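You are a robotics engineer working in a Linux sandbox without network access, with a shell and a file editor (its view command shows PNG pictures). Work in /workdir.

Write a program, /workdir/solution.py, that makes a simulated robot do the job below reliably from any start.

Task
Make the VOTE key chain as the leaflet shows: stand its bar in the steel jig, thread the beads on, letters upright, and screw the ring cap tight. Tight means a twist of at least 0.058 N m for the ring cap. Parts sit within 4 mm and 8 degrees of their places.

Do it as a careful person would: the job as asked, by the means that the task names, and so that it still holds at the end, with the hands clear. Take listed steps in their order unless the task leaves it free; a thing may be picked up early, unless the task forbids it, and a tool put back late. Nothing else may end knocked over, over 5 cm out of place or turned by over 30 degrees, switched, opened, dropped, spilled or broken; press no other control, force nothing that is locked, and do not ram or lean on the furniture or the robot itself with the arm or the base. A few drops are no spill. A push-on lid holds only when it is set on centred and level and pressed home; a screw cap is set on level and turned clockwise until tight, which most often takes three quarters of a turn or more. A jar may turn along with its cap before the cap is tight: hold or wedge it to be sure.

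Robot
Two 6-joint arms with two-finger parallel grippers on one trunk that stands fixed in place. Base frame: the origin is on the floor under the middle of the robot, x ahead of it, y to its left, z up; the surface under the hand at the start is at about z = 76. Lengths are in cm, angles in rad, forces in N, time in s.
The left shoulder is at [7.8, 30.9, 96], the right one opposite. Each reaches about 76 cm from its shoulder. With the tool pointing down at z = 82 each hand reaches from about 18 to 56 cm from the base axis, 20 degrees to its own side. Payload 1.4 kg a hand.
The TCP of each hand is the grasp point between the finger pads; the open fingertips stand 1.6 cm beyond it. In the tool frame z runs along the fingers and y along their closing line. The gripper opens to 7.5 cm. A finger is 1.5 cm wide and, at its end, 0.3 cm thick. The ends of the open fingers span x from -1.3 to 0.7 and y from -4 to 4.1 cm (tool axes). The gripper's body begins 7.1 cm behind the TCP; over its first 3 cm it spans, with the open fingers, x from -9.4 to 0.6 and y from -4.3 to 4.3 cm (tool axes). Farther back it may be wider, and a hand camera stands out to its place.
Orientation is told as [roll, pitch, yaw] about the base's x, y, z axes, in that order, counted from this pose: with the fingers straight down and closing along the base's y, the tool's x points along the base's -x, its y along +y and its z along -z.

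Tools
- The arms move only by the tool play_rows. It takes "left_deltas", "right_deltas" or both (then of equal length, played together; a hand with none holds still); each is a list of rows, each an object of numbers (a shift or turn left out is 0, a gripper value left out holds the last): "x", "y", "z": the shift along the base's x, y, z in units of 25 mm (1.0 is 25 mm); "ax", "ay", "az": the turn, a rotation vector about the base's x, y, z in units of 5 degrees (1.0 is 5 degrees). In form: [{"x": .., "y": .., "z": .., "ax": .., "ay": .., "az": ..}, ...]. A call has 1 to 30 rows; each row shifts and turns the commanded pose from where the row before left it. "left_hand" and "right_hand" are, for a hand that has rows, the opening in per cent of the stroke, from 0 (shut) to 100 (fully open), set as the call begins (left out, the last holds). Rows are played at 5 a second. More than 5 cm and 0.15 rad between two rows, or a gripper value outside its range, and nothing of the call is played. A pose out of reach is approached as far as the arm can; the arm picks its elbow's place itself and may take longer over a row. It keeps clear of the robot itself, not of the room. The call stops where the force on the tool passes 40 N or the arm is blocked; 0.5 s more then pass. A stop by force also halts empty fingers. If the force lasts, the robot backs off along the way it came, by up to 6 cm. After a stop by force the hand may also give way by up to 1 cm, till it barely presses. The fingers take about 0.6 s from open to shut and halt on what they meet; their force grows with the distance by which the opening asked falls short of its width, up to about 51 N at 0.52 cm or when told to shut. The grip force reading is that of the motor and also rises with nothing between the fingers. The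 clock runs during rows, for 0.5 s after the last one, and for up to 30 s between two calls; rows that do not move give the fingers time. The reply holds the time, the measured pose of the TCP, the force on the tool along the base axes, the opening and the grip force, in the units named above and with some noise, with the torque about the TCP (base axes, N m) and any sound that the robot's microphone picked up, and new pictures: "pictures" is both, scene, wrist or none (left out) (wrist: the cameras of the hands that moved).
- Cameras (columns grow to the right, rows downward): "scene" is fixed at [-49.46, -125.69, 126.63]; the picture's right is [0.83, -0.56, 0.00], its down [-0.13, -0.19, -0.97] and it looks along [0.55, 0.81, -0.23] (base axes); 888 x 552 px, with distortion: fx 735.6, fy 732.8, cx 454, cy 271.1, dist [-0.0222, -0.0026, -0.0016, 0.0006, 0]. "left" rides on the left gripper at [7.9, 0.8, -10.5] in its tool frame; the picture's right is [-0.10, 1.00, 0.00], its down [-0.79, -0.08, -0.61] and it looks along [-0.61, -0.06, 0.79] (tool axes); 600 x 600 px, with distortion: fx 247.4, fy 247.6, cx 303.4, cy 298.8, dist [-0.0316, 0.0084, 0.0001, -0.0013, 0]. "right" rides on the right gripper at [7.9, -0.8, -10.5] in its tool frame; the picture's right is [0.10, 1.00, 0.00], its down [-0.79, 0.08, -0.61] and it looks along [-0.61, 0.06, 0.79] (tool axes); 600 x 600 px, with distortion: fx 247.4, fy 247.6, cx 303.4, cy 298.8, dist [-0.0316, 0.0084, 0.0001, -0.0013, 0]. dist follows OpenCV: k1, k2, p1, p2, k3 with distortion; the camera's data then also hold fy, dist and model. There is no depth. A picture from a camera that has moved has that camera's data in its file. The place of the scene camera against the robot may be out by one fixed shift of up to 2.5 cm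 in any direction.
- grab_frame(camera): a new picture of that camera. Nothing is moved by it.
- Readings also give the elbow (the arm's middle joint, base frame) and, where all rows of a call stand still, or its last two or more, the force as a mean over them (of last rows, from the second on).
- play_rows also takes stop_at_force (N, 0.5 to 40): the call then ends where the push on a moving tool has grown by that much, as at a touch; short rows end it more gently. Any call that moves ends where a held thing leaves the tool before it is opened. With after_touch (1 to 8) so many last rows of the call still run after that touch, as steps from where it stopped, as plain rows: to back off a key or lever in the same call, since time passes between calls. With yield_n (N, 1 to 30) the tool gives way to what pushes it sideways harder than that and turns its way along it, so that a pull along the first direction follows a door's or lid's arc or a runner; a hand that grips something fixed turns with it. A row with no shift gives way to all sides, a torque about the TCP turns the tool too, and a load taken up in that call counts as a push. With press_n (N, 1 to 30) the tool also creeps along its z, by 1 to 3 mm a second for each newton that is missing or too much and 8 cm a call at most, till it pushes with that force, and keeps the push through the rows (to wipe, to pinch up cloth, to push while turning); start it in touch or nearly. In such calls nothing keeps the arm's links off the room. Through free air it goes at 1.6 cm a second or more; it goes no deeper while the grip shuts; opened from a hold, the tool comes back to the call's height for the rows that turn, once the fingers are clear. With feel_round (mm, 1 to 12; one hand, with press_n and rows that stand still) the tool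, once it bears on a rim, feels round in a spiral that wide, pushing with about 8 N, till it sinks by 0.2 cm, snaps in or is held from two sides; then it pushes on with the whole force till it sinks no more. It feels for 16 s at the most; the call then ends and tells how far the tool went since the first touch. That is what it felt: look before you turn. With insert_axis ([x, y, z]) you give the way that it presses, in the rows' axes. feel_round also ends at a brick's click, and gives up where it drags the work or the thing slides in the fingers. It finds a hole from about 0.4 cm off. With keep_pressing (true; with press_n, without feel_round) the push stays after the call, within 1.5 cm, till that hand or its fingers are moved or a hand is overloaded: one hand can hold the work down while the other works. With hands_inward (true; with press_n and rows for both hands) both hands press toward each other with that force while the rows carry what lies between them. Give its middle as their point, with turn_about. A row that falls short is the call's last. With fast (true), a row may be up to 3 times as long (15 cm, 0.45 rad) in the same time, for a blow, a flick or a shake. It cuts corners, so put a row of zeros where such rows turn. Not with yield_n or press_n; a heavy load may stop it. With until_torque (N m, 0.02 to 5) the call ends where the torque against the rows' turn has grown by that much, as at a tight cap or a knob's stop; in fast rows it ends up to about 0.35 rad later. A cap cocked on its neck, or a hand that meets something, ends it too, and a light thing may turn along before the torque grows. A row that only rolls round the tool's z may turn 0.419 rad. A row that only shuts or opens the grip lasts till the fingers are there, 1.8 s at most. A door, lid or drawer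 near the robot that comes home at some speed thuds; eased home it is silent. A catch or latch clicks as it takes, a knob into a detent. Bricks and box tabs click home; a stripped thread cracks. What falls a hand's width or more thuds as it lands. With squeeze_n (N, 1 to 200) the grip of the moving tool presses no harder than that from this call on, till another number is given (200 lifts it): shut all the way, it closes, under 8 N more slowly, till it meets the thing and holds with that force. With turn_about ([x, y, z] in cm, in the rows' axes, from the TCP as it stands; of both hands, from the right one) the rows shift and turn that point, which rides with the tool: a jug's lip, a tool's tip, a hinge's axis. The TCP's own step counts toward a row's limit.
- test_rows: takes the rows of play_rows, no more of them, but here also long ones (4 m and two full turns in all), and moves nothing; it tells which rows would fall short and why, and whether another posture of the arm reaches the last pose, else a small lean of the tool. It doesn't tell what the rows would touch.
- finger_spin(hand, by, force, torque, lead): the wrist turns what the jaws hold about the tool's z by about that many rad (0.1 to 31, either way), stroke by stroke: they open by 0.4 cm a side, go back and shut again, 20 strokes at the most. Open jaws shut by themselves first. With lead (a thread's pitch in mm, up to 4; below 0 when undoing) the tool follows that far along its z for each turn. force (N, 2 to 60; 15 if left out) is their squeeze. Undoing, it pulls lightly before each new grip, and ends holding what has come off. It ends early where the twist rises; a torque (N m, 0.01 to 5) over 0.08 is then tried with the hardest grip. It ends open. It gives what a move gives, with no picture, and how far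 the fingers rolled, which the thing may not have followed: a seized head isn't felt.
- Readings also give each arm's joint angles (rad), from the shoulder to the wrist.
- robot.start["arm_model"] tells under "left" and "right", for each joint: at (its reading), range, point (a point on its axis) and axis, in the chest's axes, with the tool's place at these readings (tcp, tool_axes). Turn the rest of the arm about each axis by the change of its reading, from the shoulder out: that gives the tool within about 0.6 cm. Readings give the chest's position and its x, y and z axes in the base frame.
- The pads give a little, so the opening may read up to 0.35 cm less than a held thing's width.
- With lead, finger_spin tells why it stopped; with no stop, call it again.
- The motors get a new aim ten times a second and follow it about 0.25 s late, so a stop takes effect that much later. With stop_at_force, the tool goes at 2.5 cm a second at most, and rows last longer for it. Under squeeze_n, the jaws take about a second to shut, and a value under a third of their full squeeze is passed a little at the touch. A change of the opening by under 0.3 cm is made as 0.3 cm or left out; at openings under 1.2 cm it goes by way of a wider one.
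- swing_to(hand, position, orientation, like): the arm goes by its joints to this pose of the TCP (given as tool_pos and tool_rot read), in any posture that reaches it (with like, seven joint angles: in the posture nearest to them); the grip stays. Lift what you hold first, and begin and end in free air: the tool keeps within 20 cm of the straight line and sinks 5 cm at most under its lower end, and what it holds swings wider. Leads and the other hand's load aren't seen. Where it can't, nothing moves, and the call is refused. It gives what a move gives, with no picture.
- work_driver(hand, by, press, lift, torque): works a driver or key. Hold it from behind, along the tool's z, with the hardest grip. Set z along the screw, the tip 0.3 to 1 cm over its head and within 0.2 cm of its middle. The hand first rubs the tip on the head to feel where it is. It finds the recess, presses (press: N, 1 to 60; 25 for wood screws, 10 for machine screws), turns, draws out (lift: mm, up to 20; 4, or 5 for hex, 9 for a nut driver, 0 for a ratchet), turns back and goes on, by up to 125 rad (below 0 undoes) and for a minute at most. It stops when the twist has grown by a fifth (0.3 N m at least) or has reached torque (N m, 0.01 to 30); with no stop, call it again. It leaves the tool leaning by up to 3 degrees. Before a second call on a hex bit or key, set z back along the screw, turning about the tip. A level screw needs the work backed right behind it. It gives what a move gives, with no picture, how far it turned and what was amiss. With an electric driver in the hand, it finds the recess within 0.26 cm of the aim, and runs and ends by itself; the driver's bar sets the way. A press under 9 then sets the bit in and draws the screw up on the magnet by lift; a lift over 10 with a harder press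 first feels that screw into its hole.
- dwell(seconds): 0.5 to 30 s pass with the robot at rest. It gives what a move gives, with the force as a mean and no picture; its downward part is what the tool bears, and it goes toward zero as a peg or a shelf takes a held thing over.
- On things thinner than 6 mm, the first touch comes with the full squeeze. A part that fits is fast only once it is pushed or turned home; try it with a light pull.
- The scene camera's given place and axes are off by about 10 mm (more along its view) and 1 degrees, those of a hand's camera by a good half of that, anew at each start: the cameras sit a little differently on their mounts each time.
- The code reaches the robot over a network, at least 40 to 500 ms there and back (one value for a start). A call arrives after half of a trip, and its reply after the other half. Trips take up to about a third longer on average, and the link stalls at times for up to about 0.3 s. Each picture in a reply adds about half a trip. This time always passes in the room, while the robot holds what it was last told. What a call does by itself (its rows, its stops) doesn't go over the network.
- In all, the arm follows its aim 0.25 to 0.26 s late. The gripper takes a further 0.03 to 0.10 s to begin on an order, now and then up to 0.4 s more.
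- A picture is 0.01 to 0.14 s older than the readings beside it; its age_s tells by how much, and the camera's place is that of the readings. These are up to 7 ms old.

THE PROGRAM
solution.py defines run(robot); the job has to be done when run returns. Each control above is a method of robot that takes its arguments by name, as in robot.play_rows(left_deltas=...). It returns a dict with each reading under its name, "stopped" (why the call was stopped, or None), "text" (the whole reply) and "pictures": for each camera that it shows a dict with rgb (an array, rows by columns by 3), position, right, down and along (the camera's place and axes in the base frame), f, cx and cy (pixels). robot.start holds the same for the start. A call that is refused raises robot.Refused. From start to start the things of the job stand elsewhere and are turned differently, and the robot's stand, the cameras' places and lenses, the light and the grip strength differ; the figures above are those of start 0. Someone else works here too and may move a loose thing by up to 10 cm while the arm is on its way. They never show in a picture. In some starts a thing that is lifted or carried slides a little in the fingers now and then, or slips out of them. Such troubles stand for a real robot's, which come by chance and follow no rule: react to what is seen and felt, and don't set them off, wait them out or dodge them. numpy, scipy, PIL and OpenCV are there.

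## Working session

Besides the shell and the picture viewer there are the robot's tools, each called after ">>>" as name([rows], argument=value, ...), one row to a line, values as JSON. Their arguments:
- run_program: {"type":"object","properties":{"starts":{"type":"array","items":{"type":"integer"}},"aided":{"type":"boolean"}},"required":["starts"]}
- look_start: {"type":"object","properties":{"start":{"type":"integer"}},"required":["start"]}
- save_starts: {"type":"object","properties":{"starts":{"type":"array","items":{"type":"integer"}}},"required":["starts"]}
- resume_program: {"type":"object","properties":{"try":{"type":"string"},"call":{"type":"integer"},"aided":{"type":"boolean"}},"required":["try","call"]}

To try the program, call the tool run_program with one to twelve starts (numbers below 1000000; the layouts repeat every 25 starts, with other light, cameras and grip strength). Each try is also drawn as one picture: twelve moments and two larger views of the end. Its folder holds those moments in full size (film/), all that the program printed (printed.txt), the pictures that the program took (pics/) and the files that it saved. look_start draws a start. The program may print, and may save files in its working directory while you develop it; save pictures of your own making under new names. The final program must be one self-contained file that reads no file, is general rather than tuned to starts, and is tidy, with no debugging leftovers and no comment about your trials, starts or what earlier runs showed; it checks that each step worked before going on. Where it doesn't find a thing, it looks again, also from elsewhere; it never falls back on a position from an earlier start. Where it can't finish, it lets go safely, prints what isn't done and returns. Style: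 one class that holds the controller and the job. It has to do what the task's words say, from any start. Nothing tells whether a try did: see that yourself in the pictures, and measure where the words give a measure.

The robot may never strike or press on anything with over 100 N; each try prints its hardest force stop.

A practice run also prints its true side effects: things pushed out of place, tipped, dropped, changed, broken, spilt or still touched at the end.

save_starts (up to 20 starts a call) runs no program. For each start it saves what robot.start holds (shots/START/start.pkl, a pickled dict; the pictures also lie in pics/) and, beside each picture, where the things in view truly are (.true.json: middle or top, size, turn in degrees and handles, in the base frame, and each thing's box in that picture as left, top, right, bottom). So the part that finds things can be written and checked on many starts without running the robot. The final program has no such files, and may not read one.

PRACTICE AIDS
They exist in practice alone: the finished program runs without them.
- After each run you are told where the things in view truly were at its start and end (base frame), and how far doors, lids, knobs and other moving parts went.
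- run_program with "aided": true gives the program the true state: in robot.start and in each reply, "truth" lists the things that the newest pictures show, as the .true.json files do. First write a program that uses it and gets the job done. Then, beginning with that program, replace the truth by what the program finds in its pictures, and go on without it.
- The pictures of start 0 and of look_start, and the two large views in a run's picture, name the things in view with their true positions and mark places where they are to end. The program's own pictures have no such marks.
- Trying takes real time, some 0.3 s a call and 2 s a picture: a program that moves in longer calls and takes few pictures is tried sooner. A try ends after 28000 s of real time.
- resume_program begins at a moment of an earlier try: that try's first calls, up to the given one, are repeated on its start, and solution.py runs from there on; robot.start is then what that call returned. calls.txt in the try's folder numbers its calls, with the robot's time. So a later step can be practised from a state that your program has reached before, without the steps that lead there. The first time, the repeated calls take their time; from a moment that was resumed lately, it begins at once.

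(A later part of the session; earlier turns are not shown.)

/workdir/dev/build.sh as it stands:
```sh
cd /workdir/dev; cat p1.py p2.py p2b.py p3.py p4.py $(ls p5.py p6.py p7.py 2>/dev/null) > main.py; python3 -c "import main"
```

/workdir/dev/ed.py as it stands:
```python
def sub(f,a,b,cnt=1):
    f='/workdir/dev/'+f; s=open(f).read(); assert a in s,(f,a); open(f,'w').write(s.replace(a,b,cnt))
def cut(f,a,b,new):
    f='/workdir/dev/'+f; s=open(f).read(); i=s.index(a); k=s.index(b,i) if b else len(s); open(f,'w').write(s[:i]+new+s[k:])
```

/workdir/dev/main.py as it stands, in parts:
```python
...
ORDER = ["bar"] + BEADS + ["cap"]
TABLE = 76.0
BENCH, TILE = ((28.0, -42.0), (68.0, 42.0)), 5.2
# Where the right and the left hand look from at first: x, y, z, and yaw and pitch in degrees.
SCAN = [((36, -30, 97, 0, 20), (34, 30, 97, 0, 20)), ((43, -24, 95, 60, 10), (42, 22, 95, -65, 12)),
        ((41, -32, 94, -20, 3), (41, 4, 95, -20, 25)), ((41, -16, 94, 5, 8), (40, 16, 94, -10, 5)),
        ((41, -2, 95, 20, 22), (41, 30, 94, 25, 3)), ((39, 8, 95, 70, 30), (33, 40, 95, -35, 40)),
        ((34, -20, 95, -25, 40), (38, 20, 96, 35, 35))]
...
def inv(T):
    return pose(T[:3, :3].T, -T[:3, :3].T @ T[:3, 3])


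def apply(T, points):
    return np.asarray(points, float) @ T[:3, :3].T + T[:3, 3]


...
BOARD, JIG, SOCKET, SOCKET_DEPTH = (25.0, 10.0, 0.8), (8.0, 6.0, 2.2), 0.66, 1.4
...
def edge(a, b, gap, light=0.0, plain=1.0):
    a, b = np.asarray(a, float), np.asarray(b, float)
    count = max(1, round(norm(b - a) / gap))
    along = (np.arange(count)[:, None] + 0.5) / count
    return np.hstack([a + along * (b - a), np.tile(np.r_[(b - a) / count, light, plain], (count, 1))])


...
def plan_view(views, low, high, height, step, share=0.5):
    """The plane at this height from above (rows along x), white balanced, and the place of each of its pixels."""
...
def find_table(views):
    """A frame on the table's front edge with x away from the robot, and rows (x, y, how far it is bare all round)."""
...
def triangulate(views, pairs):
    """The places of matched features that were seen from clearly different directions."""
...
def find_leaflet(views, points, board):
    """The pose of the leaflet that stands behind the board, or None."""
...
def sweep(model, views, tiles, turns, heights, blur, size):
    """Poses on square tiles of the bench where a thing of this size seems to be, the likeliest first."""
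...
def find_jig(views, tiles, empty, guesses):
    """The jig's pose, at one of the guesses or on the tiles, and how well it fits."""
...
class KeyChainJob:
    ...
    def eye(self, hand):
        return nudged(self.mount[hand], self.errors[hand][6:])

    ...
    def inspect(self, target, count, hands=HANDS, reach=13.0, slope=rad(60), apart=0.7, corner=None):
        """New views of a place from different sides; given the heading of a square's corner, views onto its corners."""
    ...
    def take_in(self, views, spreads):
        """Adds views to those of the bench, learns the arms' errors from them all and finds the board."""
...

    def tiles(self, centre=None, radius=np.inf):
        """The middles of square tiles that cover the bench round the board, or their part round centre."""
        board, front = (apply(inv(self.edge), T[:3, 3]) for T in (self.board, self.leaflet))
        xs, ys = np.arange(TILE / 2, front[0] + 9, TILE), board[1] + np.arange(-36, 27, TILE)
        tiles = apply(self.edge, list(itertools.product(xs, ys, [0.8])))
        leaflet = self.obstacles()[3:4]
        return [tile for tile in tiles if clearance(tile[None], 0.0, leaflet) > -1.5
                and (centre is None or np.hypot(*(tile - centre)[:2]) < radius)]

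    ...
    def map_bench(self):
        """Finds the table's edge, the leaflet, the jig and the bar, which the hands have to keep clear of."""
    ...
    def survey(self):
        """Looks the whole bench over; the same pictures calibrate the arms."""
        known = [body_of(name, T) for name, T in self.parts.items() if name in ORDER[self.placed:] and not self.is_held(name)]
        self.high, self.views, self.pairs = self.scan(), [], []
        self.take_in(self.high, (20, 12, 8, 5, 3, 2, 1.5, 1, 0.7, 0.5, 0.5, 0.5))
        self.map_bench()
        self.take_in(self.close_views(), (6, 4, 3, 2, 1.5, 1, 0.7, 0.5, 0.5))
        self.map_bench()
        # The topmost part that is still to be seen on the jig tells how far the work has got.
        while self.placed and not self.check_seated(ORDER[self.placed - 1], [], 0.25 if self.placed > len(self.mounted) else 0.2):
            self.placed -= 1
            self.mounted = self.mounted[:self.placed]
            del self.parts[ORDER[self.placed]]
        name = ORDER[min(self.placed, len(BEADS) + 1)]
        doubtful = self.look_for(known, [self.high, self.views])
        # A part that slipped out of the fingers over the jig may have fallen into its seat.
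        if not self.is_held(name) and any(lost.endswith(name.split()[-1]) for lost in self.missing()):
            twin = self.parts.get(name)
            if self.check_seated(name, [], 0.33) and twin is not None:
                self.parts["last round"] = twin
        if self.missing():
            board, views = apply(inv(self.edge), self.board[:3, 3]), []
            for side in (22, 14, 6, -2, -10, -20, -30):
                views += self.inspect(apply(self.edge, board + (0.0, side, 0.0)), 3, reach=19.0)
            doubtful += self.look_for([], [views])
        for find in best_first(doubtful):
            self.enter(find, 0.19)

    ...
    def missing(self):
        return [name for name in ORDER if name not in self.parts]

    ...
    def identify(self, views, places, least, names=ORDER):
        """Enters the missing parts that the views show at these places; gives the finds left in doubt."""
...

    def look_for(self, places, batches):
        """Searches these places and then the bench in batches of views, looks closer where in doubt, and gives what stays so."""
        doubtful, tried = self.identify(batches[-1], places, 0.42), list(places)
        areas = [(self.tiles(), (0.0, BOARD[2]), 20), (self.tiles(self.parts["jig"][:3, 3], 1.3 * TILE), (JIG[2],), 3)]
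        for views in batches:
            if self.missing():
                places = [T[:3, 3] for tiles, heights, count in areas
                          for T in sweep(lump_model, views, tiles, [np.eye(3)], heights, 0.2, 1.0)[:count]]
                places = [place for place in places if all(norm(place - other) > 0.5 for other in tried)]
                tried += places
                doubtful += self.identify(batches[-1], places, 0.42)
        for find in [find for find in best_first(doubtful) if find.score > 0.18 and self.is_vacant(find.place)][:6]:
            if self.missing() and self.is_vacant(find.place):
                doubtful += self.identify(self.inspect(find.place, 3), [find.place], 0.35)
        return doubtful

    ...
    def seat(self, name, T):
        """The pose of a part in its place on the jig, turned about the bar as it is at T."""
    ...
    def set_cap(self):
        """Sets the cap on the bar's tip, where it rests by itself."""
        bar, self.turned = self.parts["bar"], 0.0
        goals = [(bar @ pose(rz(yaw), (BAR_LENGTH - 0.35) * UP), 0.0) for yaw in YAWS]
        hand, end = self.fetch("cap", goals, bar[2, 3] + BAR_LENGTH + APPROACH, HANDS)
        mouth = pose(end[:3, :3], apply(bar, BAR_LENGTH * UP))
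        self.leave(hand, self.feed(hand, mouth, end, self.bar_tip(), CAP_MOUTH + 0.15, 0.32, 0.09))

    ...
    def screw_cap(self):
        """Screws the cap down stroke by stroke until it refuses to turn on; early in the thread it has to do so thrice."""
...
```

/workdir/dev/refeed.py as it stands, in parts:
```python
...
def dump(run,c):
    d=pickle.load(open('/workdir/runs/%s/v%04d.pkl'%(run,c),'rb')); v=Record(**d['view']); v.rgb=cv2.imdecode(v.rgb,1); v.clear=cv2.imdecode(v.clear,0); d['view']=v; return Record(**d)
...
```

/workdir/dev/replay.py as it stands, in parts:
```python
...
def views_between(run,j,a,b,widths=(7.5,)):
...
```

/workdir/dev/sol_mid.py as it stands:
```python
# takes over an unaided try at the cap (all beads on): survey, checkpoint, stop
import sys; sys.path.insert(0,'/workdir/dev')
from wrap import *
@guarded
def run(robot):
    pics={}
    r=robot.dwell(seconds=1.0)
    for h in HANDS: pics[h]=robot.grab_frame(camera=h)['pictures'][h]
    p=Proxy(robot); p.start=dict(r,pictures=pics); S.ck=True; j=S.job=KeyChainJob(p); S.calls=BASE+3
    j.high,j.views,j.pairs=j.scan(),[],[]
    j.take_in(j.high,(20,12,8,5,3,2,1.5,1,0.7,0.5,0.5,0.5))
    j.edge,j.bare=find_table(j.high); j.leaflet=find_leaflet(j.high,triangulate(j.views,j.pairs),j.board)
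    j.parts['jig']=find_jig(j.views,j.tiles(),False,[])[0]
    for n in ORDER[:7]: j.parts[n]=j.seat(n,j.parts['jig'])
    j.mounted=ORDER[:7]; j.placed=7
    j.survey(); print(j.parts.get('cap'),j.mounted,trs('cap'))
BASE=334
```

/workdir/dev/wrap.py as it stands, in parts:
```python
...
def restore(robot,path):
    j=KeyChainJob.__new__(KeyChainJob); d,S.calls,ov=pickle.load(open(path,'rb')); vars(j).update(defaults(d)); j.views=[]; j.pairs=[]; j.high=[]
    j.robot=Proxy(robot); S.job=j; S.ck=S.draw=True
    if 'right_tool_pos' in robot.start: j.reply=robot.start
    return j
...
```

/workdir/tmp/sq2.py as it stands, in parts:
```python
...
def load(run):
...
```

```bash
cd /workdir; sed -n '/def spots/,/def whim/p' dev/p6.py; grep -n "def lump_model" -A14 dev/p2.py; grep -n "def agreement" -A32 dev/p2.py; grep -n "def views_of" -A16 dev/p2.py;  grep -n "def close_ups" -A24 dev/p2.py; grep -n "def cap_model" -A22 dev/p2.py; grep -n "def best_of" -A16 dev/p2.py; cat dev/offplan.py | head -30
```

```text
    def spots(self, name):
        """Free places to put a part down: handy for the right hand, for the left, for both, and near the part."""
        need, boxes = 2.5 if name in BEADS else 4.3, self.obstacles([name])
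        places = [np.r_[x, y, TABLE] for x, y, room in self.bare if room >= need]
        places += [apply(self.board, (x, 0.0, 0.0)) for x in (-6.0, -3.0, 0.2, 3.4, 6.6, 9.8)]
        gaps = np.array([clearance(place[None] + UP, 0.0, boxes[2:5] + boxes[5 + len(PEGS):], 7.0) for place in places])
        if not any(free := gaps > need + 0.1):
            return []
        places, gaps = np.array(places)[free], gaps[free]
        far = {hand: np.abs(norm(places[:, :2] - shoulder(hand)[:2], axis=1) - 35) for hand in HANDS}
        near = norm(places - self.parts[name][:3, 3], axis=1)
        costs = (far["right"] + 0.1 * near, far["left"] + 0.3 * near, np.maximum(*far.values()), far["right"] + near)
        return [places[k] for k in {int(np.argmin(cost - 1.5 * gaps + 4 * self.whim(name, len(gaps)))) for cost in costs}]

    def whim(self, name, count=None):
129:def lump_model(eye):
130-    return circle(np.zeros(3), eye, 0.93, 20)
131-
132-
133-def round_model(eye):
134-    rim = circle(np.zeros(3), eye, BALL, 32)
135-    rows = [rim[np.abs(rim[:, 2]) < BALL_HALF]]
136-    for s in (-1, 1):
137-        flat = circle(s * BALL_HALF * UP, s * UP, np.sqrt(BALL ** 2 - BALL_HALF ** 2), 16)
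138-        rows.append(flat[(flat[:, :2] @ eye[:2] + flat[:, 2] * eye[2]) * np.sign(s * eye[2]) < 0])
139-        if s * unit(eye)[2] > 0.25:
140-            rows.append(circle(s * (BALL_HALF - SINK) * UP, s * UP, BORE, 12, -2.0, 0.0))
141-    return np.vstack(rows)
142-
143-
264:def agreement(model, patches, T, Rs, ps):
265-    """How well the model agrees with the close-ups, from about -1 to 1, at each of many poses near T."""
266-    total, mass = np.zeros(len(ps)), 1e-9
267-    for patch in patches:
268-        rows = model(apply(inv(T), patch.eye))
269-        local = (apply(T, rows[:, :3]) - patch.eye) @ patch.axes.T
270-        way = rows[:, 3:6] @ (patch.axes @ T[:3, :3]).T
271-        flat = way[:, :2] - way[:, 2:] * local[:, :2] / local[:, 2:]
272-        length = norm(flat, axis=1) + 1e-9
273-        nx, ny = flat[:, 1] / length, -flat[:, 0] / length
274-        mix = np.c_[rows[:, 7] * (nx * nx - ny * ny), rows[:, 7] * 2 * nx * ny, rows[:, 6] * nx, rows[:, 6] * ny]
275-        spots = np.float32(rows[:, :3]) @ np.float32(patch.axes @ Rs).transpose(0, 2, 1)
276-        spots += np.float32((ps - patch.eye) @ patch.axes.T)[:, None]
277-        pixels = spots[..., :2] * (np.float32(patch.focal) / spots[..., 2:]) + np.float32(patch.middle)
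278-        values = cv2.remap(patch.field, pixels, None, cv2.INTER_LINEAR)
279-        total += patch.weight * (values.reshape(len(ps), -1) @ np.float32(mix * length[:, None]).ravel())
280-        seen = sample(patch.clear, local[:, :2] * patch.focal / local[:, 2:] + patch.middle)
281-        mass += patch.weight * (length * (np.abs(rows[:, 6]) + rows[:, 7])) @ (0.15 + 0.85 * seen)
282-    return total / mass
283-
284-
285-def close_ups(views, centre, reach, blur):
286-    return [patch for view in views if (patch := close_up(view, centre, reach, blur))]
287-
288-
289-def fit(model, views, T, sway=LOOSE, blurs=(0.2, 0.1, 0.05), trust=0.012):
290-    """The model's pose near T and its agreement there; sway tells how far it may well be turned and shifted from T."""
291-    pivot, size = extent(model, views[0], T)
292-    random, mean, weights = np.random.default_rng(0), np.zeros(6), np.log(16.5 / np.arange(1, 17))
293-    weights /= weights.sum()
294-
295-    def poses(tries):
296-        steps = np.atleast_2d(tries) * sway
373:def views_of(views, centre, count, reach=1.0):
374-    """The nearest views that show centre unhidden, from sides as different as there are."""
375-    ring = centre + reach * np.vstack([np.zeros(3), np.eye(3)[:2], -np.eye(3)[:2]])
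376-    options = [view for view in views if sample(view.clear, project(view, ring)).mean() > 0.7]
377-    chosen = []
378-    while options and len(chosen) < count:
379-        def cost(view):
380-            sight = view.T[:3, 3] - centre
381-            apart = min([angle_between(sight, other.T[:3, 3] - centre) for other in chosen] + [0.5])
382-            return np.log(norm(sight)) - apart + 2 * max(0.0, 0.45 - unit(sight)[2])
383-        chosen.append(options.pop(int(np.argmin([cost(view) for view in options]))))
384-    return chosen
385-
386-
387-def plan_view(views, low, high, height, step, share=0.5):
388-    """The plane at this height from above (rows along x), white balanced, and the place of each of its pixels."""
389-    xs, ys = np.arange(low[0], high[0], step), np.arange(low[1], high[1], step)
285:def close_ups(views, centre, reach, blur):
286-    return [patch for view in views if (patch := close_up(view, centre, reach, blur))]
287-
288-
289-def fit(model, views, T, sway=LOOSE, blurs=(0.2, 0.1, 0.05), trust=0.012):
290-    """The model's pose near T and its agreement there; sway tells how far it may well be turned and shifted from T."""
291-    pivot, size = extent(model, views[0], T)
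292-    random, mean, weights = np.random.default_rng(0), np.zeros(6), np.log(16.5 / np.arange(1, 17))
293-    weights /= weights.sum()
294-
295-    def poses(tries):
296-        steps = np.atleast_2d(tries) * sway
297-        Rs = Rotation.from_rotvec(steps[:, :3]).as_matrix() @ T[:3, :3]
298-        return Rs, apply(T, pivot) + steps[:, 3:] - Rs @ pivot
299-
300-    found, patches = T, []
301-    for blur in blurs:
302-        patches = close_ups(views, apply(found, pivot), 1.15 * size + 4 * blur + 0.3, blur)
303-        cover = np.diag(np.minimum(1.0, np.repeat([0.9 * blur / size, 0.8 * blur], 3) / (np.array(sway) + 1e-9)) ** 2)
304-        for _ in range(9 if blur == blurs[-1] else 6):
305-            steps = random.standard_normal((32, 6)) @ np.linalg.cholesky(cover + 1e-10 * np.eye(6)).T
306-            steps = np.vstack([steps, -steps])
307-            doubt = trust * np.log1p(((mean + steps) ** 2).sum(1) / 3)
308-            best = steps[np.argsort(doubt - agreement(model, patches, found, *poses(mean + steps)))[:len(weights)]]
309-            mean, cover = mean + weights @ best, 0.35 * cover + 0.65 * (best.T * weights) @ best
144:def cap_model(eye):
145-    wire = circle(RING_HEIGHT * UP, (0, 1, 0), RING, 28)
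146-    wire = wire[wire[:, 2] > RING_HEIGHT - RING + 0.1]
147-    rows = rod_edges(eye, 0.05, BARREL_LENGTH, BARREL, 0.25)
148-    for s in (-1, 1):
149-        side = wire.copy()
150-        side[:, :3] += s * WIRE * unit(np.cross(wire[:, 3:6], eye - wire[:, :3]))
151-        side[:, 7] = 0.7
152-        rows.append(side)
153-    rim, dome = circle(np.zeros(3), UP, BARREL - 0.02, 16), circle(DOME * UP, eye - DOME * UP, BARREL, 16)
154-    rows += [rim if eye[2] < 0 else rim[rim[:, :2] @ eye[:2] > 0], dome[dome[:, 2] > DOME + 0.05]]
155-    if unit(eye)[2] < -0.25:
156-        rows.append(circle(0.05 * UP, -UP, 0.22, 8, -1.0, 0.0))
157-    return np.vstack(rows)
158-
159-
160-def bar_model(hidden, eye, covered=FOOT[2]):
161-    """The bar with its foot hidden up to that height, and its shaft up to covered."""
162-    rows = rod_edges(eye, covered + 0.2, BAR_LENGTH - 0.15, SHAFT, 0.4)
163-    tip = circle((BAR_LENGTH - SHAFT) * UP, eye - BAR_LENGTH * UP, SHAFT, 12, 0.0, 2.0)
164-    rows.append(tip[tip[:, 2] > BAR_LENGTH - SHAFT])
165-    if hidden < FOOT[2]:
166-        size = (FOOT[0], FOOT[1], FOOT[2] - hidden)
358:def best_of(model, views, centre, turns, shifts, blur, keep, pivot=(0, 0, 0), reach=3.0):
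359-    """The few best poses that have one of these rotations and the pivot at one of these shifts from centre."""
360-    patches, found = close_ups(views, centre, reach, blur), []
361-    for R in turns:
362-        T = pose(R, centre - R @ pivot)
363-        scores = agreement(model, patches, T, np.broadcast_to(R, (len(shifts), 3, 3)), T[:3, 3] + shifts)
364-        found.append((scores.max(), shifted(T, shifts[scores.argmax()])))
365-    return [T for _, T in sorted(found, key=lambda pair: -pair[0])[:keep]]
366-
367-
368-def grid_of(reach, step, heights=(0.0,)):
369-    line = np.arange(-reach, reach + 1e-6, step)
370-    return np.array(list(itertools.product(line, line, heights)))
371-
372-
373-def views_of(views, centre, count, reach=1.0):
374-    """The nearest views that show centre unhidden, from sides as different as there are."""
from wrap import *
import wrap
wrap.log=lambda *a:None
CK={s:'/workdir/runs/%s_start%d/ck_survey.pkl'%('011' if s in(0,1,2,7) else '008' if s==4 else '012' if s in (5,6,8,9,10,11,12,13,14) else '013',s) for s in range(25)}
def load(path):
    j=KeyChainJob.__new__(KeyChainJob); d,_,_=pickle.load(open(CK.get(path,path),'rb')); vars(j).update(defaults(d)); return j
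def pit(T): return 'yaw%.0f pitch%.0f roll%.0f'%(np.degrees(heading(np.cross(T[:3,1],UP))),np.degrees(np.arctan2(-T[2,0],-T[2,2])),np.degrees(np.arcsin(T[2,1])))
def mount_all(j):
    bar=j.parts['bar']=j.parts['jig']@pose(p=-SOCKET_DEPTH*UP); z=FOOT[2]; j.mounted=['bar']
    for n in BEADS:
        h=CUBE if n in LETTERS else BALL_HALF; j.parts[n]=bar@pose(p=(z+h)*UP); z+=2*h; j.mounted.append(n)
def chain(j,name,goals,**how):
    out=[]
    for k in range(5):
        t=time.time()
        try: s=j.plan(name,goals,**how)
        except RuntimeError as e: out.append('FAIL'); break
        out.append('%s %s c%.1f %s -> %s %s (%.1fs)'%(s.hand[0],s.grasp.key,s.grasp.cost,pit(j.parts[name]@s.grasp.T),s.to[:2,3].round(0),pit(s.to@s.grasp.T),time.time()-t))
        j.parts[name]=s.to
        if s.final: break
    return out
```

>>> save_starts(starts=[262])

```text
shots/262: start.pkl, pics/000_scene.true.json, pics/000_right.true.json, pics/000_left.true.json
```

```bash
cd /workdir; cat > dev/lost262.py <<'E'
from replay import *
run='063_start262'
start=pickle.load(open('/workdir/shots/262/start.pkl','rb'))
j=KeyChainJob(Record(start=start))
t=time.time()
j.high=views_between(run,j,428,455); print(len(j.high))
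j.views,j.pairs=[],[]
j.take_in(j.high,(20,12,8,5,3,2,1.5,1,0.7,0.5,0.5,0.5))
j.edge,j.bare=find_table(j.high); j.leaflet=find_leaflet(j.high,triangulate(j.views,j.pairs),j.board)
j.parts['jig']=find_jig(j.views,j.tiles(),False,[])[0]
for n in ORDER[:7]: j.parts[n]=j.seat(n,j.parts['jig'])
j.mounted=ORDER[:7]; j.placed=7
close=views_between(run,j,455,496); print(len(close))
j.take_in(close,(6,4,3,2,1.5,1,0.7,0.5,0.5)); j.map_bench()
print(time.time()-t, j.board[:3,3], j.parts['jig'][:3,3], j.leaflet[:3,3], j.edge[:3,3])
d=dict(vars(j)); d.pop('robot'); pickle.dump(d,open('/workdir/tmp/lost262.pkl','wb'))
T=np.array(j.tiles()); print(T.min(0),T.max(0))
im,pl=plan_view(j.high,(28,-60),(68,42),TABLE+0.5,0.08)
cv2.imwrite('/workdir/tmp/a.jpg',np.uint8(np.clip(im[::-1,::-1,::-1]*220,0,255)))
E
ls shots/262; ./py dev/lost262.py
```

```text
pics
start.pkl
14
20
17.68941831588745 [46.91 -3.51 76.8 ] [ 46.24 -28.22  78.2 ] [ 54.59 -14.95  76.  ] [36.67  0.   76.  ]
[ 39.04 -39.58  76.8 ] [60.46 23.02 76.8 ]
```

View /workdir/tmp/a.jpg

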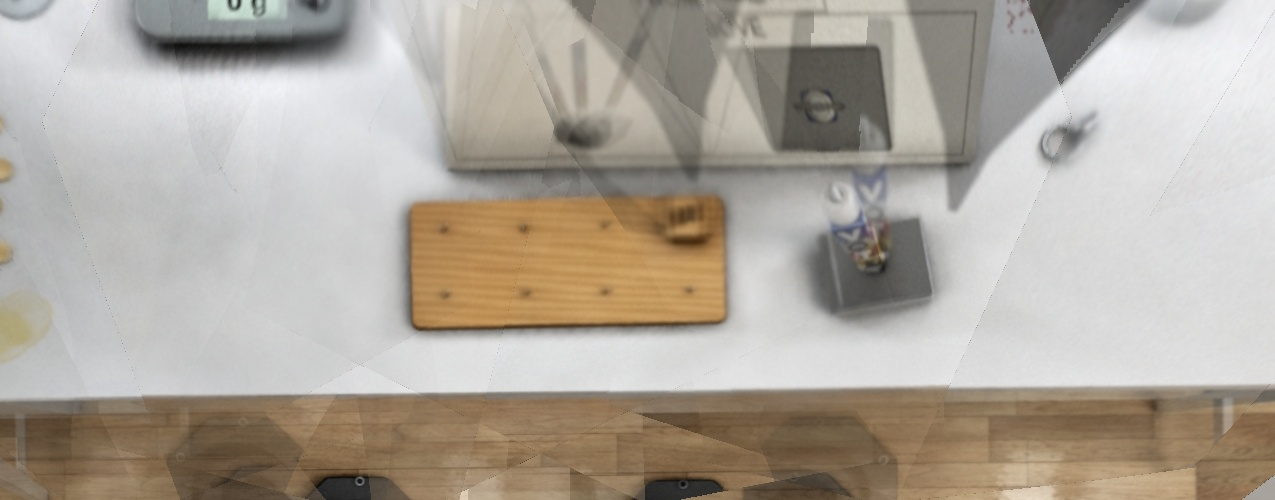

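```bash
cd /workdir; mkdir -p dev/old/p063; cp dev/p[1-7]*.py dev/old/p063/; cat > dev/e30.py <<'E'
from ed import *
sub('p5.py','''    def tiles(self, centre=None, radius=np.inf):
        """The middles of square tiles that cover the bench round the board, or their part round centre."""
        board, front = (apply(inv(self.edge), T[:3, 3]) for T in (self.board, self.leaflet))
        xs, ys = np.arange(TILE / 2, front[0] + 9, TILE), board[1] + np.arange(-36, 27, TILE)
''','''    def tiles(self, centre=None, radius=np.inf, strip=(-36, 27)):
        """The middles of square tiles that cover a strip of the bench, told from the board, or their part round centre."""
        board, front = (apply(inv(self.edge), T[:3, 3]) for T in (self.board, self.leaflet))
        xs, ys = np.arange(TILE / 2, front[0] + 9, TILE), board[1] + np.arange(*strip, TILE)
''')
sub('p5.py','''        if self.missing():
            board, views = apply(inv(self.edge), self.board[:3, 3]), []
            for side in (22, 14, 6, -2, -10, -20, -30):
                views += self.inspect(apply(self.edge, board + (0.0, side, 0.0)), 3, reach=19.0)
            doubtful += self.look_for([], [views])
''','''        # One that fell elsewhere may have rolled a good way, so the bench to either side is searched as well.
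        for strip, sides in FURTHER_SEARCH:
            if self.missing():
                board, views = apply(inv(self.edge), self.board[:3, 3]), []
                for side in sides:
                    views += self.inspect(apply(self.edge, board + (0.0, side, 0.0)), 3, reach=19.0)
                doubtful += self.look_for([], [views], strip)
''')
sub('p5.py','''    def look_for(self, places, batches):
        """Searches these places and then the bench in batches of views, looks closer where in doubt, and gives what stays so."""
        doubtful, tried = self.identify(batches[-1], places, 0.42), list(places)
        areas = [(self.tiles(), (0.0, BOARD[2]), 20), (self.tiles(self.parts["jig"][:3, 3], 1.3 * TILE), (JIG[2],), 3)]
''','''    def look_for(self, places, batches, strip=WORK_STRIP):
        """Searches these places and then a strip in batches of views, looks closer where in doubt, and gives what stays so."""
        doubtful, tried = self.identify(batches[-1], places, 0.42), list(places)
        areas = [(self.tiles(strip=strip), (0.0, BOARD[2]), 20),
                 (self.tiles(self.parts["jig"][:3, 3], 1.3 * TILE, strip), (JIG[2],), 3)]
''')
sub('p5.py','strip=(-36, 27)):','strip=WORK_STRIP):')
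sub('p1.py','''BENCH, TILE = ((28.0, -42.0), (68.0, 42.0)), 5.2
''','''BENCH, TILE = ((28.0, -42.0), (68.0, 42.0)), 5.2
# Strips of the bench, from right to left of the board's middle; for a missing part, with the places to look at in each.
WORK_STRIP = (-36, 27)
FURTHER_SEARCH = [(WORK_STRIP, (22, 14, 6, -2, -10, -20, -30)), ((-56, -35), (-39, -46, -53)), ((27, 43), (31, 39))]
''')
E
PYTHONPATH=/workdir/dev python3 dev/e30.py && bash dev/build.sh && diff dev/old/proven_063.py dev/main.py | grep -c '^[<>]'
cat > dev/lost262b.py <<'E'
from replay import *
run='063_start262'
j=KeyChainJob.__new__(KeyChainJob); vars(j).update(pickle.load(open('/workdir/tmp/lost262.pkl','rb')))
for strip,_ in FURTHER_SEARCH[1:]:
    t=time.time(); tl=j.tiles(strip=strip); print(strip,np.min(tl,0),np.max(tl,0))
    ps=[T[:3,3] for T in sweep(lump_model,j.high,tl,[np.eye(3)],(0.0,BOARD[2]),0.2,1.0)[:20]]
    print(np.round(ps,1).tolist(),time.time()-t)
    for p in ps[:8]:
        d=j.identify(j.views,[p],9.0); print(p.round(1),[(f.kind,round(f.score,2),f.T[:3,3].round(1)) for f in d])
E
./py dev/lost262b.py
```

```text
28
(-56, -35) [ 39.66 -59.58  76.8 ] [ 60.66 -38.57  76.8 ]
[[55.7, -42.4, 76.8], [60.1, -59.4, 77.6], [60.7, -61.2, 76.8], [57.2, -54.2, 76.8], [54.7, -41.4, 77.6], [57.9, -44.6, 76.8], [59.3, -44.2, 76.8], [58.1, -43.2, 77.6]] 0.3789947032928467
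[ 55.7 -42.4  76.8] [('cap', np.float64(0.2), array([ 56.2, -45.2,  77.9]))]
[ 60.1 -59.4  77.6] [('cap', np.float64(0.2), array([ 61., -58.,  78.]))]
[ 60.7 -61.2  76.8] [('cap', np.float64(0.24), array([ 61.3, -61.9,  78. ]))]
[ 57.2 -54.2  76.8] [('cap', np.float64(0.15), array([ 58.3, -56.6,  76.3]))]
[ 54.7 -41.4  77.6] [('cap', np.float64(0.22), array([ 56.2, -45.3,  77.8]))]
[ 57.9 -44.6  76.8] [('cap', np.float64(0.23), array([ 58.1, -45.4,  76.9]))]
[ 59.3 -44.2  76.8] [('cap', np.float64(0.23), array([ 58.3, -45.6,  76.9]))]
[ 58.1 -43.2  77.6] [('cap', np.float64(0.23), array([ 58.1, -45.4,  76.9]))]
(27, 43) [38.88 23.42 76.8 ] [59.83 39.22 76.8 ]
[] 0.45775270462036133
```

```bash
cd /workdir; sed -e 's/^BASE=.*/BASE=427/' dev/sol_mid.py | sed -e "s/^    j.survey(); print.*/    j.survey(); print(j.parts.get('cap'),j.mounted,trs('cap'),S.calls)/" > solution.py; cat solution.py | tail -4; sed -n 1,30p dev/wrap.py | cut -c1-200
```

```text
    for n in ORDER[:7]: j.parts[n]=j.seat(n,j.parts['jig'])
    j.mounted=ORDER[:7]; j.placed=7
    j.survey(); print(j.parts.get('cap'),j.mounted,trs('cap'),S.calls)
BASE=427
import os; os.environ['OMP_NUM_THREADS']='1'; os.environ['OPENBLAS_NUM_THREADS']='1'
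import sys,time,pickle,traceback,glob; sys.path.insert(0,'/workdir/dev')
import main as M
from main import *
cv2.setNumThreads(1)
np.set_printoptions(suppress=True,precision=2,linewidth=200)
K6=np.array([57.3]*3+[1]*3)
NAMES={'V':'blue v bead','O':'silver o bead','T':'red t bead','E':'gold e bead','round':'round bead','cap':'ring cap','jig':'beading jig','bar':'key chain bar'}
S=Record(calls=0,depth=0,t=0,truth=[],all={},ov=0,draw=False,f=None,snaps=0,ck=False,job=None)
def log(*a):
    if S.f is None: S.f=open('log.txt','a')
    print('%4d %6.1f c%5.1f'%(S.calls,S.t,time.process_time()),'  '*S.depth,*a,file=S.f,flush=True)
def draw(v,model,T,half,n=200,c=None,T0=None):
    c=T[:3,3] if c is None else c
    d=unit(c-v.T[:3,3]); r=unit(np.cross(d,UP)); dn=np.cross(d,r); g=np.linspace(-half,half,n)
    im=cv2.remap(v.rgb,project(v,c+g[None,:,None]*r+g[:,None,None]*dn).astype(np.float32),None,cv2.INTER_CUBIC)
    for TT,col in ((T0,(255,0,255)),(T,(0,255,0))):
      if model and TT is not None:
        rows=model(apply(inv(TT),v.T[:3,3])); L=(apply(TT,rows[:,:3])-v.T[:3,3])@np.array([r,dn,d]).T
        uv=(L[:,:2]/L[:,2:]*norm(c-v.T[:3,3])+half)/(2*half)*(n-1)
        for p in uv[::2 if col[0] else 1]:
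            if abs(p).max()<3000: cv2.circle(im,tuple(np.int32(p*16)),10,col,-1,cv2.LINE_AA,4)
    return im
def mname(m): return getattr(m,'__name__',None) or m.func.__name__+str(m.args)
_fit=M.fit
def fit_logged(model,views,T,*a,**k):
    R,s=_fit(model,views,T,*a,**k)
    if model is board_model and len(views)>10: log('BOARD s=%.2f'%s,between(T,R)*K6,np.array([agreement(model,close_ups([v],R[:3,3],16,0.1),R,R[None,:3,:3],R[None,:3,3])[0] for v in views]))
    if S.draw and sys._getframe(1).f_code.co_name not in('<listcomp>','<genexpr>','search','best_fit','find_jig'):
        p=model(apply(inv(R),views[0].T[:3,3]))[:,:3]; mid=(p.min(0)+p.max(0))/2; half=norm(p-mid,axis=1).max()+0.7
```

>>> resume_program(try="063_start262", call=427, aided=true)

```text
start 262: the program ran to its end; ended at 1238 s after 231 calls; force stops 0; side effects: none; picture: runs/065_start262/film.png
truly, at the start (base frame, cm): beading jig middle [45.2, -28.7, 77.1], turned 100.0 degrees; key chain bar middle [48.6, -13.8, 83.2], turned -90.0 degrees; round bead middle [47.9, -6.0, 77.5], turned -104.0 degrees; gold e bead middle [39.2, -15.8, 76.8], turned -62.0 degrees; red t bead middle [40.8, 9.8, 76.8], turned -147.0 degrees; silver o bead middle [49.4, 8.3, 77.6], turned 157.0 degrees; blue v bead middle [43.4, -0.6, 77.6], turned -96.0 degrees; round bead middle [39.5, -7.8, 76.7], turned -179.0 degrees; ring cap middle [45.3, -12.2, 77.3], turned -62.0 degrees; stir stick middle [48.4, 48.2, 76.1], turned -94.0 degrees; stir stick middle [51.6, 49.0, 76.1], turned -89.0 degrees; stir stick middle [54.8, 48.2, 76.1], turned -92.0 degrees; key chain leaflet middle [60.6, -15.5, 90.5], turned -90.0 degrees; bead board middle [46.0, -4.0, 77.0], turned -90.0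 degrees; stir stick middle [58.0, 49.0, 76.1], turned -87.0 degrees; mixing cup middle [70.0, 40.0, 80.3], turned -90.0 degrees
truly, at the end (base frame, cm): beading jig middle [45.2, -28.7, 77.1], turned 100.0 degrees; key chain bar middle [45.2, -28.7, 83.2], turned -80.0 degrees; round bead middle [45.2, -28.7, 79.9], turned -80.0 degrees; gold e bead middle [45.2, -28.8, 81.4], turned 104.0 degrees; red t bead middle [45.2, -28.7, 83.1], turned 101.0 degrees; silver o bead middle [45.2, -28.7, 84.8], turned 103.0 degrees; blue v bead middle [45.1, -28.7, 86.5], turned -78.0 degrees; round bead middle [45.2, -28.7, 88.1], turned -88.0 degrees; ring cap middle [55.7, -44.1, 76.5], turned 33.0 degrees; bead board middle [46.2, -3.9, 77.0], turned -89.0 degrees; coaster mould middle [70.0, -53.5, 76.8], turned -90.0 degrees; charm mould right edge middle [74.5, -34.3, 76.2], turned to -0.0 degrees (shut 0.0, open 80.0); kitchen scale tare button middle [65.9, 16.5, 77.9], slid to -0.0 (shut 0.0, open 0.2); block mould middle [78.0, -43.5, 77.3], turned -86.0 degrees; charm mould middle [74.5, -28.0, 76.4], turned -90.0 degrees; white resin blank middle [77.3, -31.8, 76.5], turned -90.0 degrees
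truly, parts that move: kitchen scale tare button slides from 0 (shut) to 2 (open) mm: -0 at the start, -0 to -0 on the way, -0 at the end; letter mould left edge turns from 0 (shut) to 80 (open) degrees: 0 at the start, 0 to 0 on the way, 0 at the end; letter mould right edge turns from 0 (shut) to 80 (open) degrees: 0 at the start, 0 to 0 on the way, 0 at the end; charm mould right edge turns from 0 (shut) to 80 (open) degrees: -0 at the start, -0 to -0 on the way, -0 at the end; charm mould left edge turns from 0 (shut) to 80 (open) degrees: 0 at the start, 0 to 0 on the way, 0 at the end
[[ -0.83   0.15  -0.53  58.34]
 [ -0.49   0.23   0.84 -45.21]
 [  0.25   0.96  -0.12  76.29]
 [  0.     0.     0.     1.  ]] ['bar', 'first round', 'E', 'T', 'O', 'V', 'last round'] cap [ 55.7 -44.1  76.5] y33.0 t97 658
calls 658 t 1238 cpu 118
```

```bash
cd /workdir; cp dev/old/proven_063.py solution.py; grep -v -E "BOARD" runs/065_start262/log.txt | cut -c1-170 | grep -i -E "cap|look_for|search|enter" | tail -70
```

```text
 529  953.9 c 38.9    look_for () (list14,list35)
 529  953.9 c 40.0        recognise (cap) list6 [42.66  7.94 76.8 ]
 529  953.9 c 42.2         = recognise {kind=cap place=[42.66  7.94 76.8 ] score=0.29}
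 529  953.9 c 42.3        recognise (cap) list6 [ 55.66 -41.97  76.8 ]
 529  953.9 c 44.4         = recognise {kind=cap place=[ 55.66 -41.97  76.8 ] score=0.18}
 529  953.9 c 44.5        recognise (cap) list6 [ 43.23 -15.06  76.8 ]
 529  953.9 c 46.9         = recognise {kind=cap place=[ 43.23 -15.06  76.8 ] score=0.23}
 529  953.9 c 46.9        recognise (cap) list6 [50.46  8.18 76.8 ]
 529  953.9 c 49.3         = recognise {kind=cap place=[50.46  8.18 76.8 ] score=0.22}
 529  953.9 c 49.3        recognise (cap) list6 [ 52.52 -24.97  76.8 ]
 529  953.9 c 51.6         = recognise {kind=cap place=[ 52.52 -24.97  76.8 ] score=0.30}
 529  953.9 c 51.6        recognise (cap) list6 [ 50.83 -15.02  76.8 ]
 529  953.9 c 53.7         = recognise {kind=cap place=[ 50.83 -15.02  76.8 ] score=0.22}
 529  953.9 c 55.1        recognise (cap) list6 [ 50.63 -14.42  76.8 ]
 529  953.9 c 57.2         = recognise {kind=cap place=[ 50.63 -14.42  76.8 ] score=0.27}
 529  953.9 c 57.2       = identify ({kind=cap place=[ 50.63 -14.42  76.8 ] score=0.27})
 535  983.1 c 58.8        recognise (cap) ({hand=right},{hand=right},{hand=right}) [ 52.52 -24.97  76.8 ]
 535  983.1 c 60.2         = recognise {kind=cap place=[ 52.52 -24.97  76.8 ] score=0.24}
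 535  983.1 c 60.2       = identify ({kind=cap place=[ 52.52 -24.97  76.8 ] score=0.24})
 541  994.8 c 61.4        recognise (cap) ({hand=right},{hand=right},{hand=right}) [42.66  7.94 76.8 ]
 541  994.8 c 63.2         = recognise {kind=cap place=[42.66  7.94 76.8 ] score=0.22}
 541  994.8 c 63.2       = identify ({kind=cap place=[42.66  7.94 76.8 ] score=0.22})
 547 1005.5 c 64.2        recognise (cap) ({hand=right},{hand=right},{hand=right}) [ 50.63 -14.42  76.8 ]
 547 1005.5 c 65.4         = recognise {kind=cap place=[ 50.63 -14.42  76.8 ] score=0.30}
 547 1005.5 c 65.4       = identify ({kind=cap place=[ 50.63 -14.42  76.8 ] score=0.30})
 553 1015.1 c 66.5        recognise (cap) ({hand=right},{hand=right},{hand=right}) [ 43.23 -15.06  76.8 ]
 553 1015.1 c 67.7         = recognise {kind=cap place=[ 43.23 -15.06  76.8 ] score=0.25}
 553 1015.1 c 67.7       = identify ({kind=cap place=[ 43.23 -15.06  76.8 ] score=0.25})
 559 1028.1 c 68.9        recognise (cap) ({hand=right},{hand=right},{hand=right}) [ 50.83 -15.02  76.8 ]
 559 1028.1 c 70.5         = recognise {kind=cap place=[ 50.83 -15.02  76.8 ] score=0.25}
 559 1028.1 c 70.5       = identify ({kind=cap place=[ 50.83 -15.02  76.8 ] score=0.25})
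 566 1047.9 c 72.1        recognise (cap) ({hand=left},{hand=right},{hand=right}) [50.46  8.18 76.8 ]
 566 1047.9 c 74.8         = recognise {kind=cap place=[50.46  8.18 76.8 ] score=0.18}
 566 1047.9 c 74.8       = identify ({kind=cap place=[50.46  8.18 76.8 ] score=0.18})
 566 1047.9 c 74.8     = look_for list13
 566 1047.9 c 74.8    check_seated cap () 0.33
 621 1147.9 c 86.7    look_for () (list21) (-36,27)
 621 1147.9 c 88.2        recognise (cap) list6 [42.66  7.94 76.8 ]
 621 1147.9 c 91.1         = recognise {kind=cap place=[42.66  7.94 76.8 ] score=0.23}
 621 1147.9 c 91.2        recognise (cap) list6 [53.14 -4.77 76.8 ]
 621 1147.9 c 94.5         = recognise {kind=cap place=[53.14 -4.77 76.8 ] score=0.25}
 621 1147.9 c 94.5        recognise (cap) list6 [ 44.17 -27.66  79.  ]
 621 1147.9 c 97.9         = recognise {kind=cap place=[ 44.17 -27.66  79.  ] score=0.17}
 621 1147.9 c 97.9       = identify ({kind=cap place=[42.66  7.94 76.8 ] score=0.23},{kind=cap place=[53.14 -4.77 76.8 ] score=0.25},{kind=cap place=[ 44.17 -27.66  79.  
 628 1179.8 c100.7        recognise (cap) ({hand=right},{hand=right},{hand=left}) [53.14 -4.77 76.8 ]
 628 1179.8 c102.6         = recognise {kind=cap place=[53.14 -4.77 76.8 ] score=0.29}
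 628 1179.8 c102.6       = identify ({kind=cap place=[53.14 -4.77 76.8 ] score=0.29})
 634 1190.7 c103.9        recognise (cap) ({hand=left},{hand=left},{hand=left}) [42.66  7.94 76.8 ]
 634 1190.7 c106.4         = recognise {kind=cap place=[42.66  7.94 76.8 ] score=0.27}
 634 1190.7 c106.4       = identify ({kind=cap place=[42.66  7.94 76.8 ] score=0.27})
 634 1190.7 c106.4     = look_for list5
 652 1224.1 c109.8    look_for () (list9) (-56,-35)
 652 1224.1 c110.6        recognise (cap) list6 [ 55.89 -43.17  76.8 ]
 652 1224.1 c114.8         = recognise {kind=cap place=[ 55.89 -43.17  76.8 ] score=0.25}
 652 1224.1 c114.8       = identify ({kind=cap place=[ 55.89 -43.17  76.8 ] score=0.25})
 658 1238.1 c116.4        recognise (cap) ({hand=right},{hand=right},{hand=right}) [ 55.89 -43.17  76.8 ]
 658 1238.1 c118.3         = recognise {kind=cap place=[ 55.89 -43.17  76.8 ] score=0.37}
 658 1238.1 c118.3     = look_for ({kind=cap place=[ 55.89 -43.17  76.8 ] score=0.25})
 658 1238.1 c118.3  ERR mm bar [1 0 0] first round [  1   0 -82] E [1 1 0] T [1 0 0] O [1 0 0] V [2 0 0] last round [1 0 0] jig [1 0 0] cap [ 6  2 -5]
```

```bash
cd /workdir; ls runs/065_start262 | grep -v -E "^(ov|v0)"; tail -2 runs/065_start262/calls.txt; cat runs/061_start227/solution.py; grep -n "def restore" -A12 dev/wrap.py
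```

```text
calls.txt
ck_survey7_658.pkl
film
film.png
log.txt
pics
printed.txt
solution.py
657 1238.1 s play_rows
658 1238.1 s grab_frame
import sys; sys.path.insert(0,'/workdir/dev')
from wrap import *
@guarded
def run(robot):
    j=restore(robot,'/workdir/runs/060_start227/ck_survey7_441.pkl')
    for _ in range(4):
        if j.tried(j.work): break
        j.tried(j.recover)
    j.tried(j.stand_clear); print('mounted',len(j.mounted),'tight',j.tight)
131:def restore(robot,path):
132-    j=KeyChainJob.__new__(KeyChainJob); d,S.calls,ov=pickle.load(open(path,'rb')); vars(j).update(defaults(d)); j.views=[]; j.pairs=[]; j.high=[]
133-    j.robot=Proxy(robot); S.job=j; S.ck=S.draw=True
134-    if 'right_tool_pos' in robot.start: j.reply=robot.start
135-    return j
136-def fresh(robot):
137-    S.ck=True
138-    S.job=KeyChainJob(Proxy(robot)); return S.job
139-def compare(j):
140-    tb=[t for k,t in S.all.items() if k[0]=='bead board']
141-    if not tb: return
142-    tb=tb[0]; dy=wrap(heading(j.board[:3,0])-rad(tb['yaw']),np.pi)
143-    G=pose(rz(dy),j.board[:3,3]*[1,1,0])@pose(p=-np.array(tb['centre'])*[1,1,0]); out=[]
```

```bash
cd /workdir; cat > solution.py <<'E'
import sys; sys.path.insert(0,'/workdir/dev')
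from wrap import *
@guarded
def run(robot):
    j=restore(robot,'/workdir/runs/065_start262/ck_survey7_658.pkl')
    def first():
        j.set_cap(); j.screw_cap()
    if not j.tried(first):
        j.tried(j.recover)
        j.tried(j.work)
    print('mounted',len(j.mounted),'tight',j.tight)
E
```

```text
(no output)
```

>>> resume_program(try="065_start262", call=658, aided=true)

```text
start 262: the program ran to its end; ended at 1257 s after 28 calls; force stops 2, the hardest at 41 N; side effects: none; picture: runs/066_start262/film.png
truly, at the start (base frame, cm): beading jig middle [45.2, -28.7, 77.1], turned 100.0 degrees; key chain bar middle [48.6, -13.8, 83.2], turned -90.0 degrees; round bead middle [47.9, -6.0, 77.5], turned -104.0 degrees; gold e bead middle [39.2, -15.8, 76.8], turned -62.0 degrees; red t bead middle [40.8, 9.8, 76.8], turned -147.0 degrees; silver o bead middle [49.4, 8.3, 77.6], turned 157.0 degrees; blue v bead middle [43.4, -0.6, 77.6], turned -96.0 degrees; round bead middle [39.5, -7.8, 76.7], turned -179.0 degrees; ring cap middle [45.3, -12.2, 77.3], turned -62.0 degrees; stir stick middle [48.4, 48.2, 76.1], turned -94.0 degrees; stir stick middle [51.6, 49.0, 76.1], turned -89.0 degrees; stir stick middle [54.8, 48.2, 76.1], turned -92.0 degrees; key chain leaflet middle [60.6, -15.5, 90.5], turned -90.0 degrees; bead board middle [46.0, -4.0, 77.0], turned -90.0 degrees; stir stick middle [58.0, 49.0, 76.1], turned -87.0 degrees; mixing cup middle [70.0, 40.0, 80.3], turned -90.0 degrees
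truly, at the end (base frame, cm): beading jig middle [44.4, -29.4, 77.1], turned 88.0 degrees; key chain bar middle [44.8, -20.8, 77.6], turned -101.0 degrees; round bead middle [47.1, -21.3, 77.7], turned 79.0 degrees; gold e bead middle [45.6, -21.0, 77.6], turned 80.0 degrees; red t bead middle [43.8, -20.7, 77.6], turned 32.0 degrees; silver o bead middle [42.1, -20.3, 77.6], turned -98.0 degrees; blue v bead middle [40.4, -20.0, 77.6], turned -98.0 degrees; round bead middle [53.6, -9.8, 76.8], turned -80.0 degrees; ring cap middle [40.9, -37.6, 76.5], turned -6.0 degrees; bead board middle [40.4, -19.3, 77.0], turned -10.0 degrees; key chain leaflet middle [62.1, -14.8, 90.5], turned -93.0 degrees; kitchen scale tare button middle [65.9, 16.5, 77.9], slid to -0.0 (shut 0.0, open 0.2); stir stick middle [48.4, 48.2, 76.1], turned -94.0 degrees; stir stick middle [51.6, 49.0, 76.1], turned -89.0 degrees; stir stick middle [54.8, 48.2, 76.1], turned -92.0 degrees; stir stick middle [58.0, 49.0, 76.1], turned -87.0 degrees
truly, parts that move: kitchen scale tare button slides from 0 (shut) to 2 (open) mm: -0 at the start, -0 to -0 on the way, -0 at the end; letter mould right edge turns from 0 (shut) to 80 (open) degrees: 0 at the start, 0 to 0 on the way, 0 at the end; letter mould left edge turns from 0 (shut) to 80 (open) degrees: 0 at the start, 0 to 0 on the way, 0 at the end; charm mould right edge turns from 0 (shut) to 80 (open) degrees: -0 at the start, -0 to -0 on the way, -0 at the end
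Trouble: no way to take the cap.
Trouble: the board is not to be seen.
mounted 7 tight False
calls 686 t 1257 cpu 9
```

```bash
cd /workdir; cp dev/old/proven_063.py solution.py; cut -c1-200 runs/066_start262/log.txt | head -50; head -3 runs/066_start262/calls.txt; tail -32 runs/066_start262/calls.txt | tr '\n' ';'; ls runs/066_start262/film; ls runs/066_start262/pics | head -8
```

```text
 658 1216.2 c  1.2  set_cap
 658 1216.2 c  1.2    fetch cap list24 91.60 (right,left)
 658 1216.2 c  1.4      plan cap list24 91.60 set True
 658 1216.2 c  3.2      plan_aside cap
 658 1216.2 c  3.3        plan cap list432 81.00 set
 658 1216.2 c  4.2    !! RuntimeError('no way to take the cap') @ set_cap>fetch>plan_aside
 658 1216.2 c  4.2  recover
 658 1216.2 c  4.2  survey
 658 1216.2 c  4.2    scan
 686 1256.8 c  6.6     = scan list14
 686 1256.8 c  6.6    take_in list14 list12
 686 1256.8 c  9.4    !! RuntimeError('the board is not to be seen') @ survey>take_in
1 1.6 s play_rows
2 1.6 s grab_frame
3 1.7 s grab_frame
655 1213.7 s play_rows;656 1213.9 s grab_frame;657 1216.2 s play_rows;658 1216.2 s grab_frame;659 1221.8 s play_rows;660 1221.9 s grab_frame;661 1225.2 s play_rows;662 1225.2 s grab_frame;663 1228.0 s play_rows;664 1228.0 s grab_frame;665 1230.7 s play_rows;666 1230.8 s grab_frame;667 1233.8 s play_rows;668 1233.9 s grab_frame;669 1236.2 s play_rows;670 1236.3 s grab_frame;671 1238.1 s play_rows;672 1238.2 s grab_frame;673 1239.9 s play_rows;674 1240.0 s grab_frame;675 1241.8 s play_rows;676 1241.9 s grab_frame;677 1243.8 s play_rows;678 1243.9 s grab_frame;679 1246.2 s play_rows;680 1246.2 s grab_frame;681 1249.6 s play_rows;682 1249.6 s grab_frame;683 1253.3 s play_rows;684 1253.4 s grab_frame;685 1256.8 s play_rows;686 1256.9 s grab_frame;00_777s.png
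01_819s.png
02_863s.png
03_863s.png
04_913s.png
05_975s.png
06_1030s.png
07_1088s.png
08_1147s.png
09_1147s.png
10_1210s.png
11_1257s.png
711_right.json
711_right.png
713_right.json
713_right.png
715_left.json
715_left.png
717_right.json
717_right.png
```

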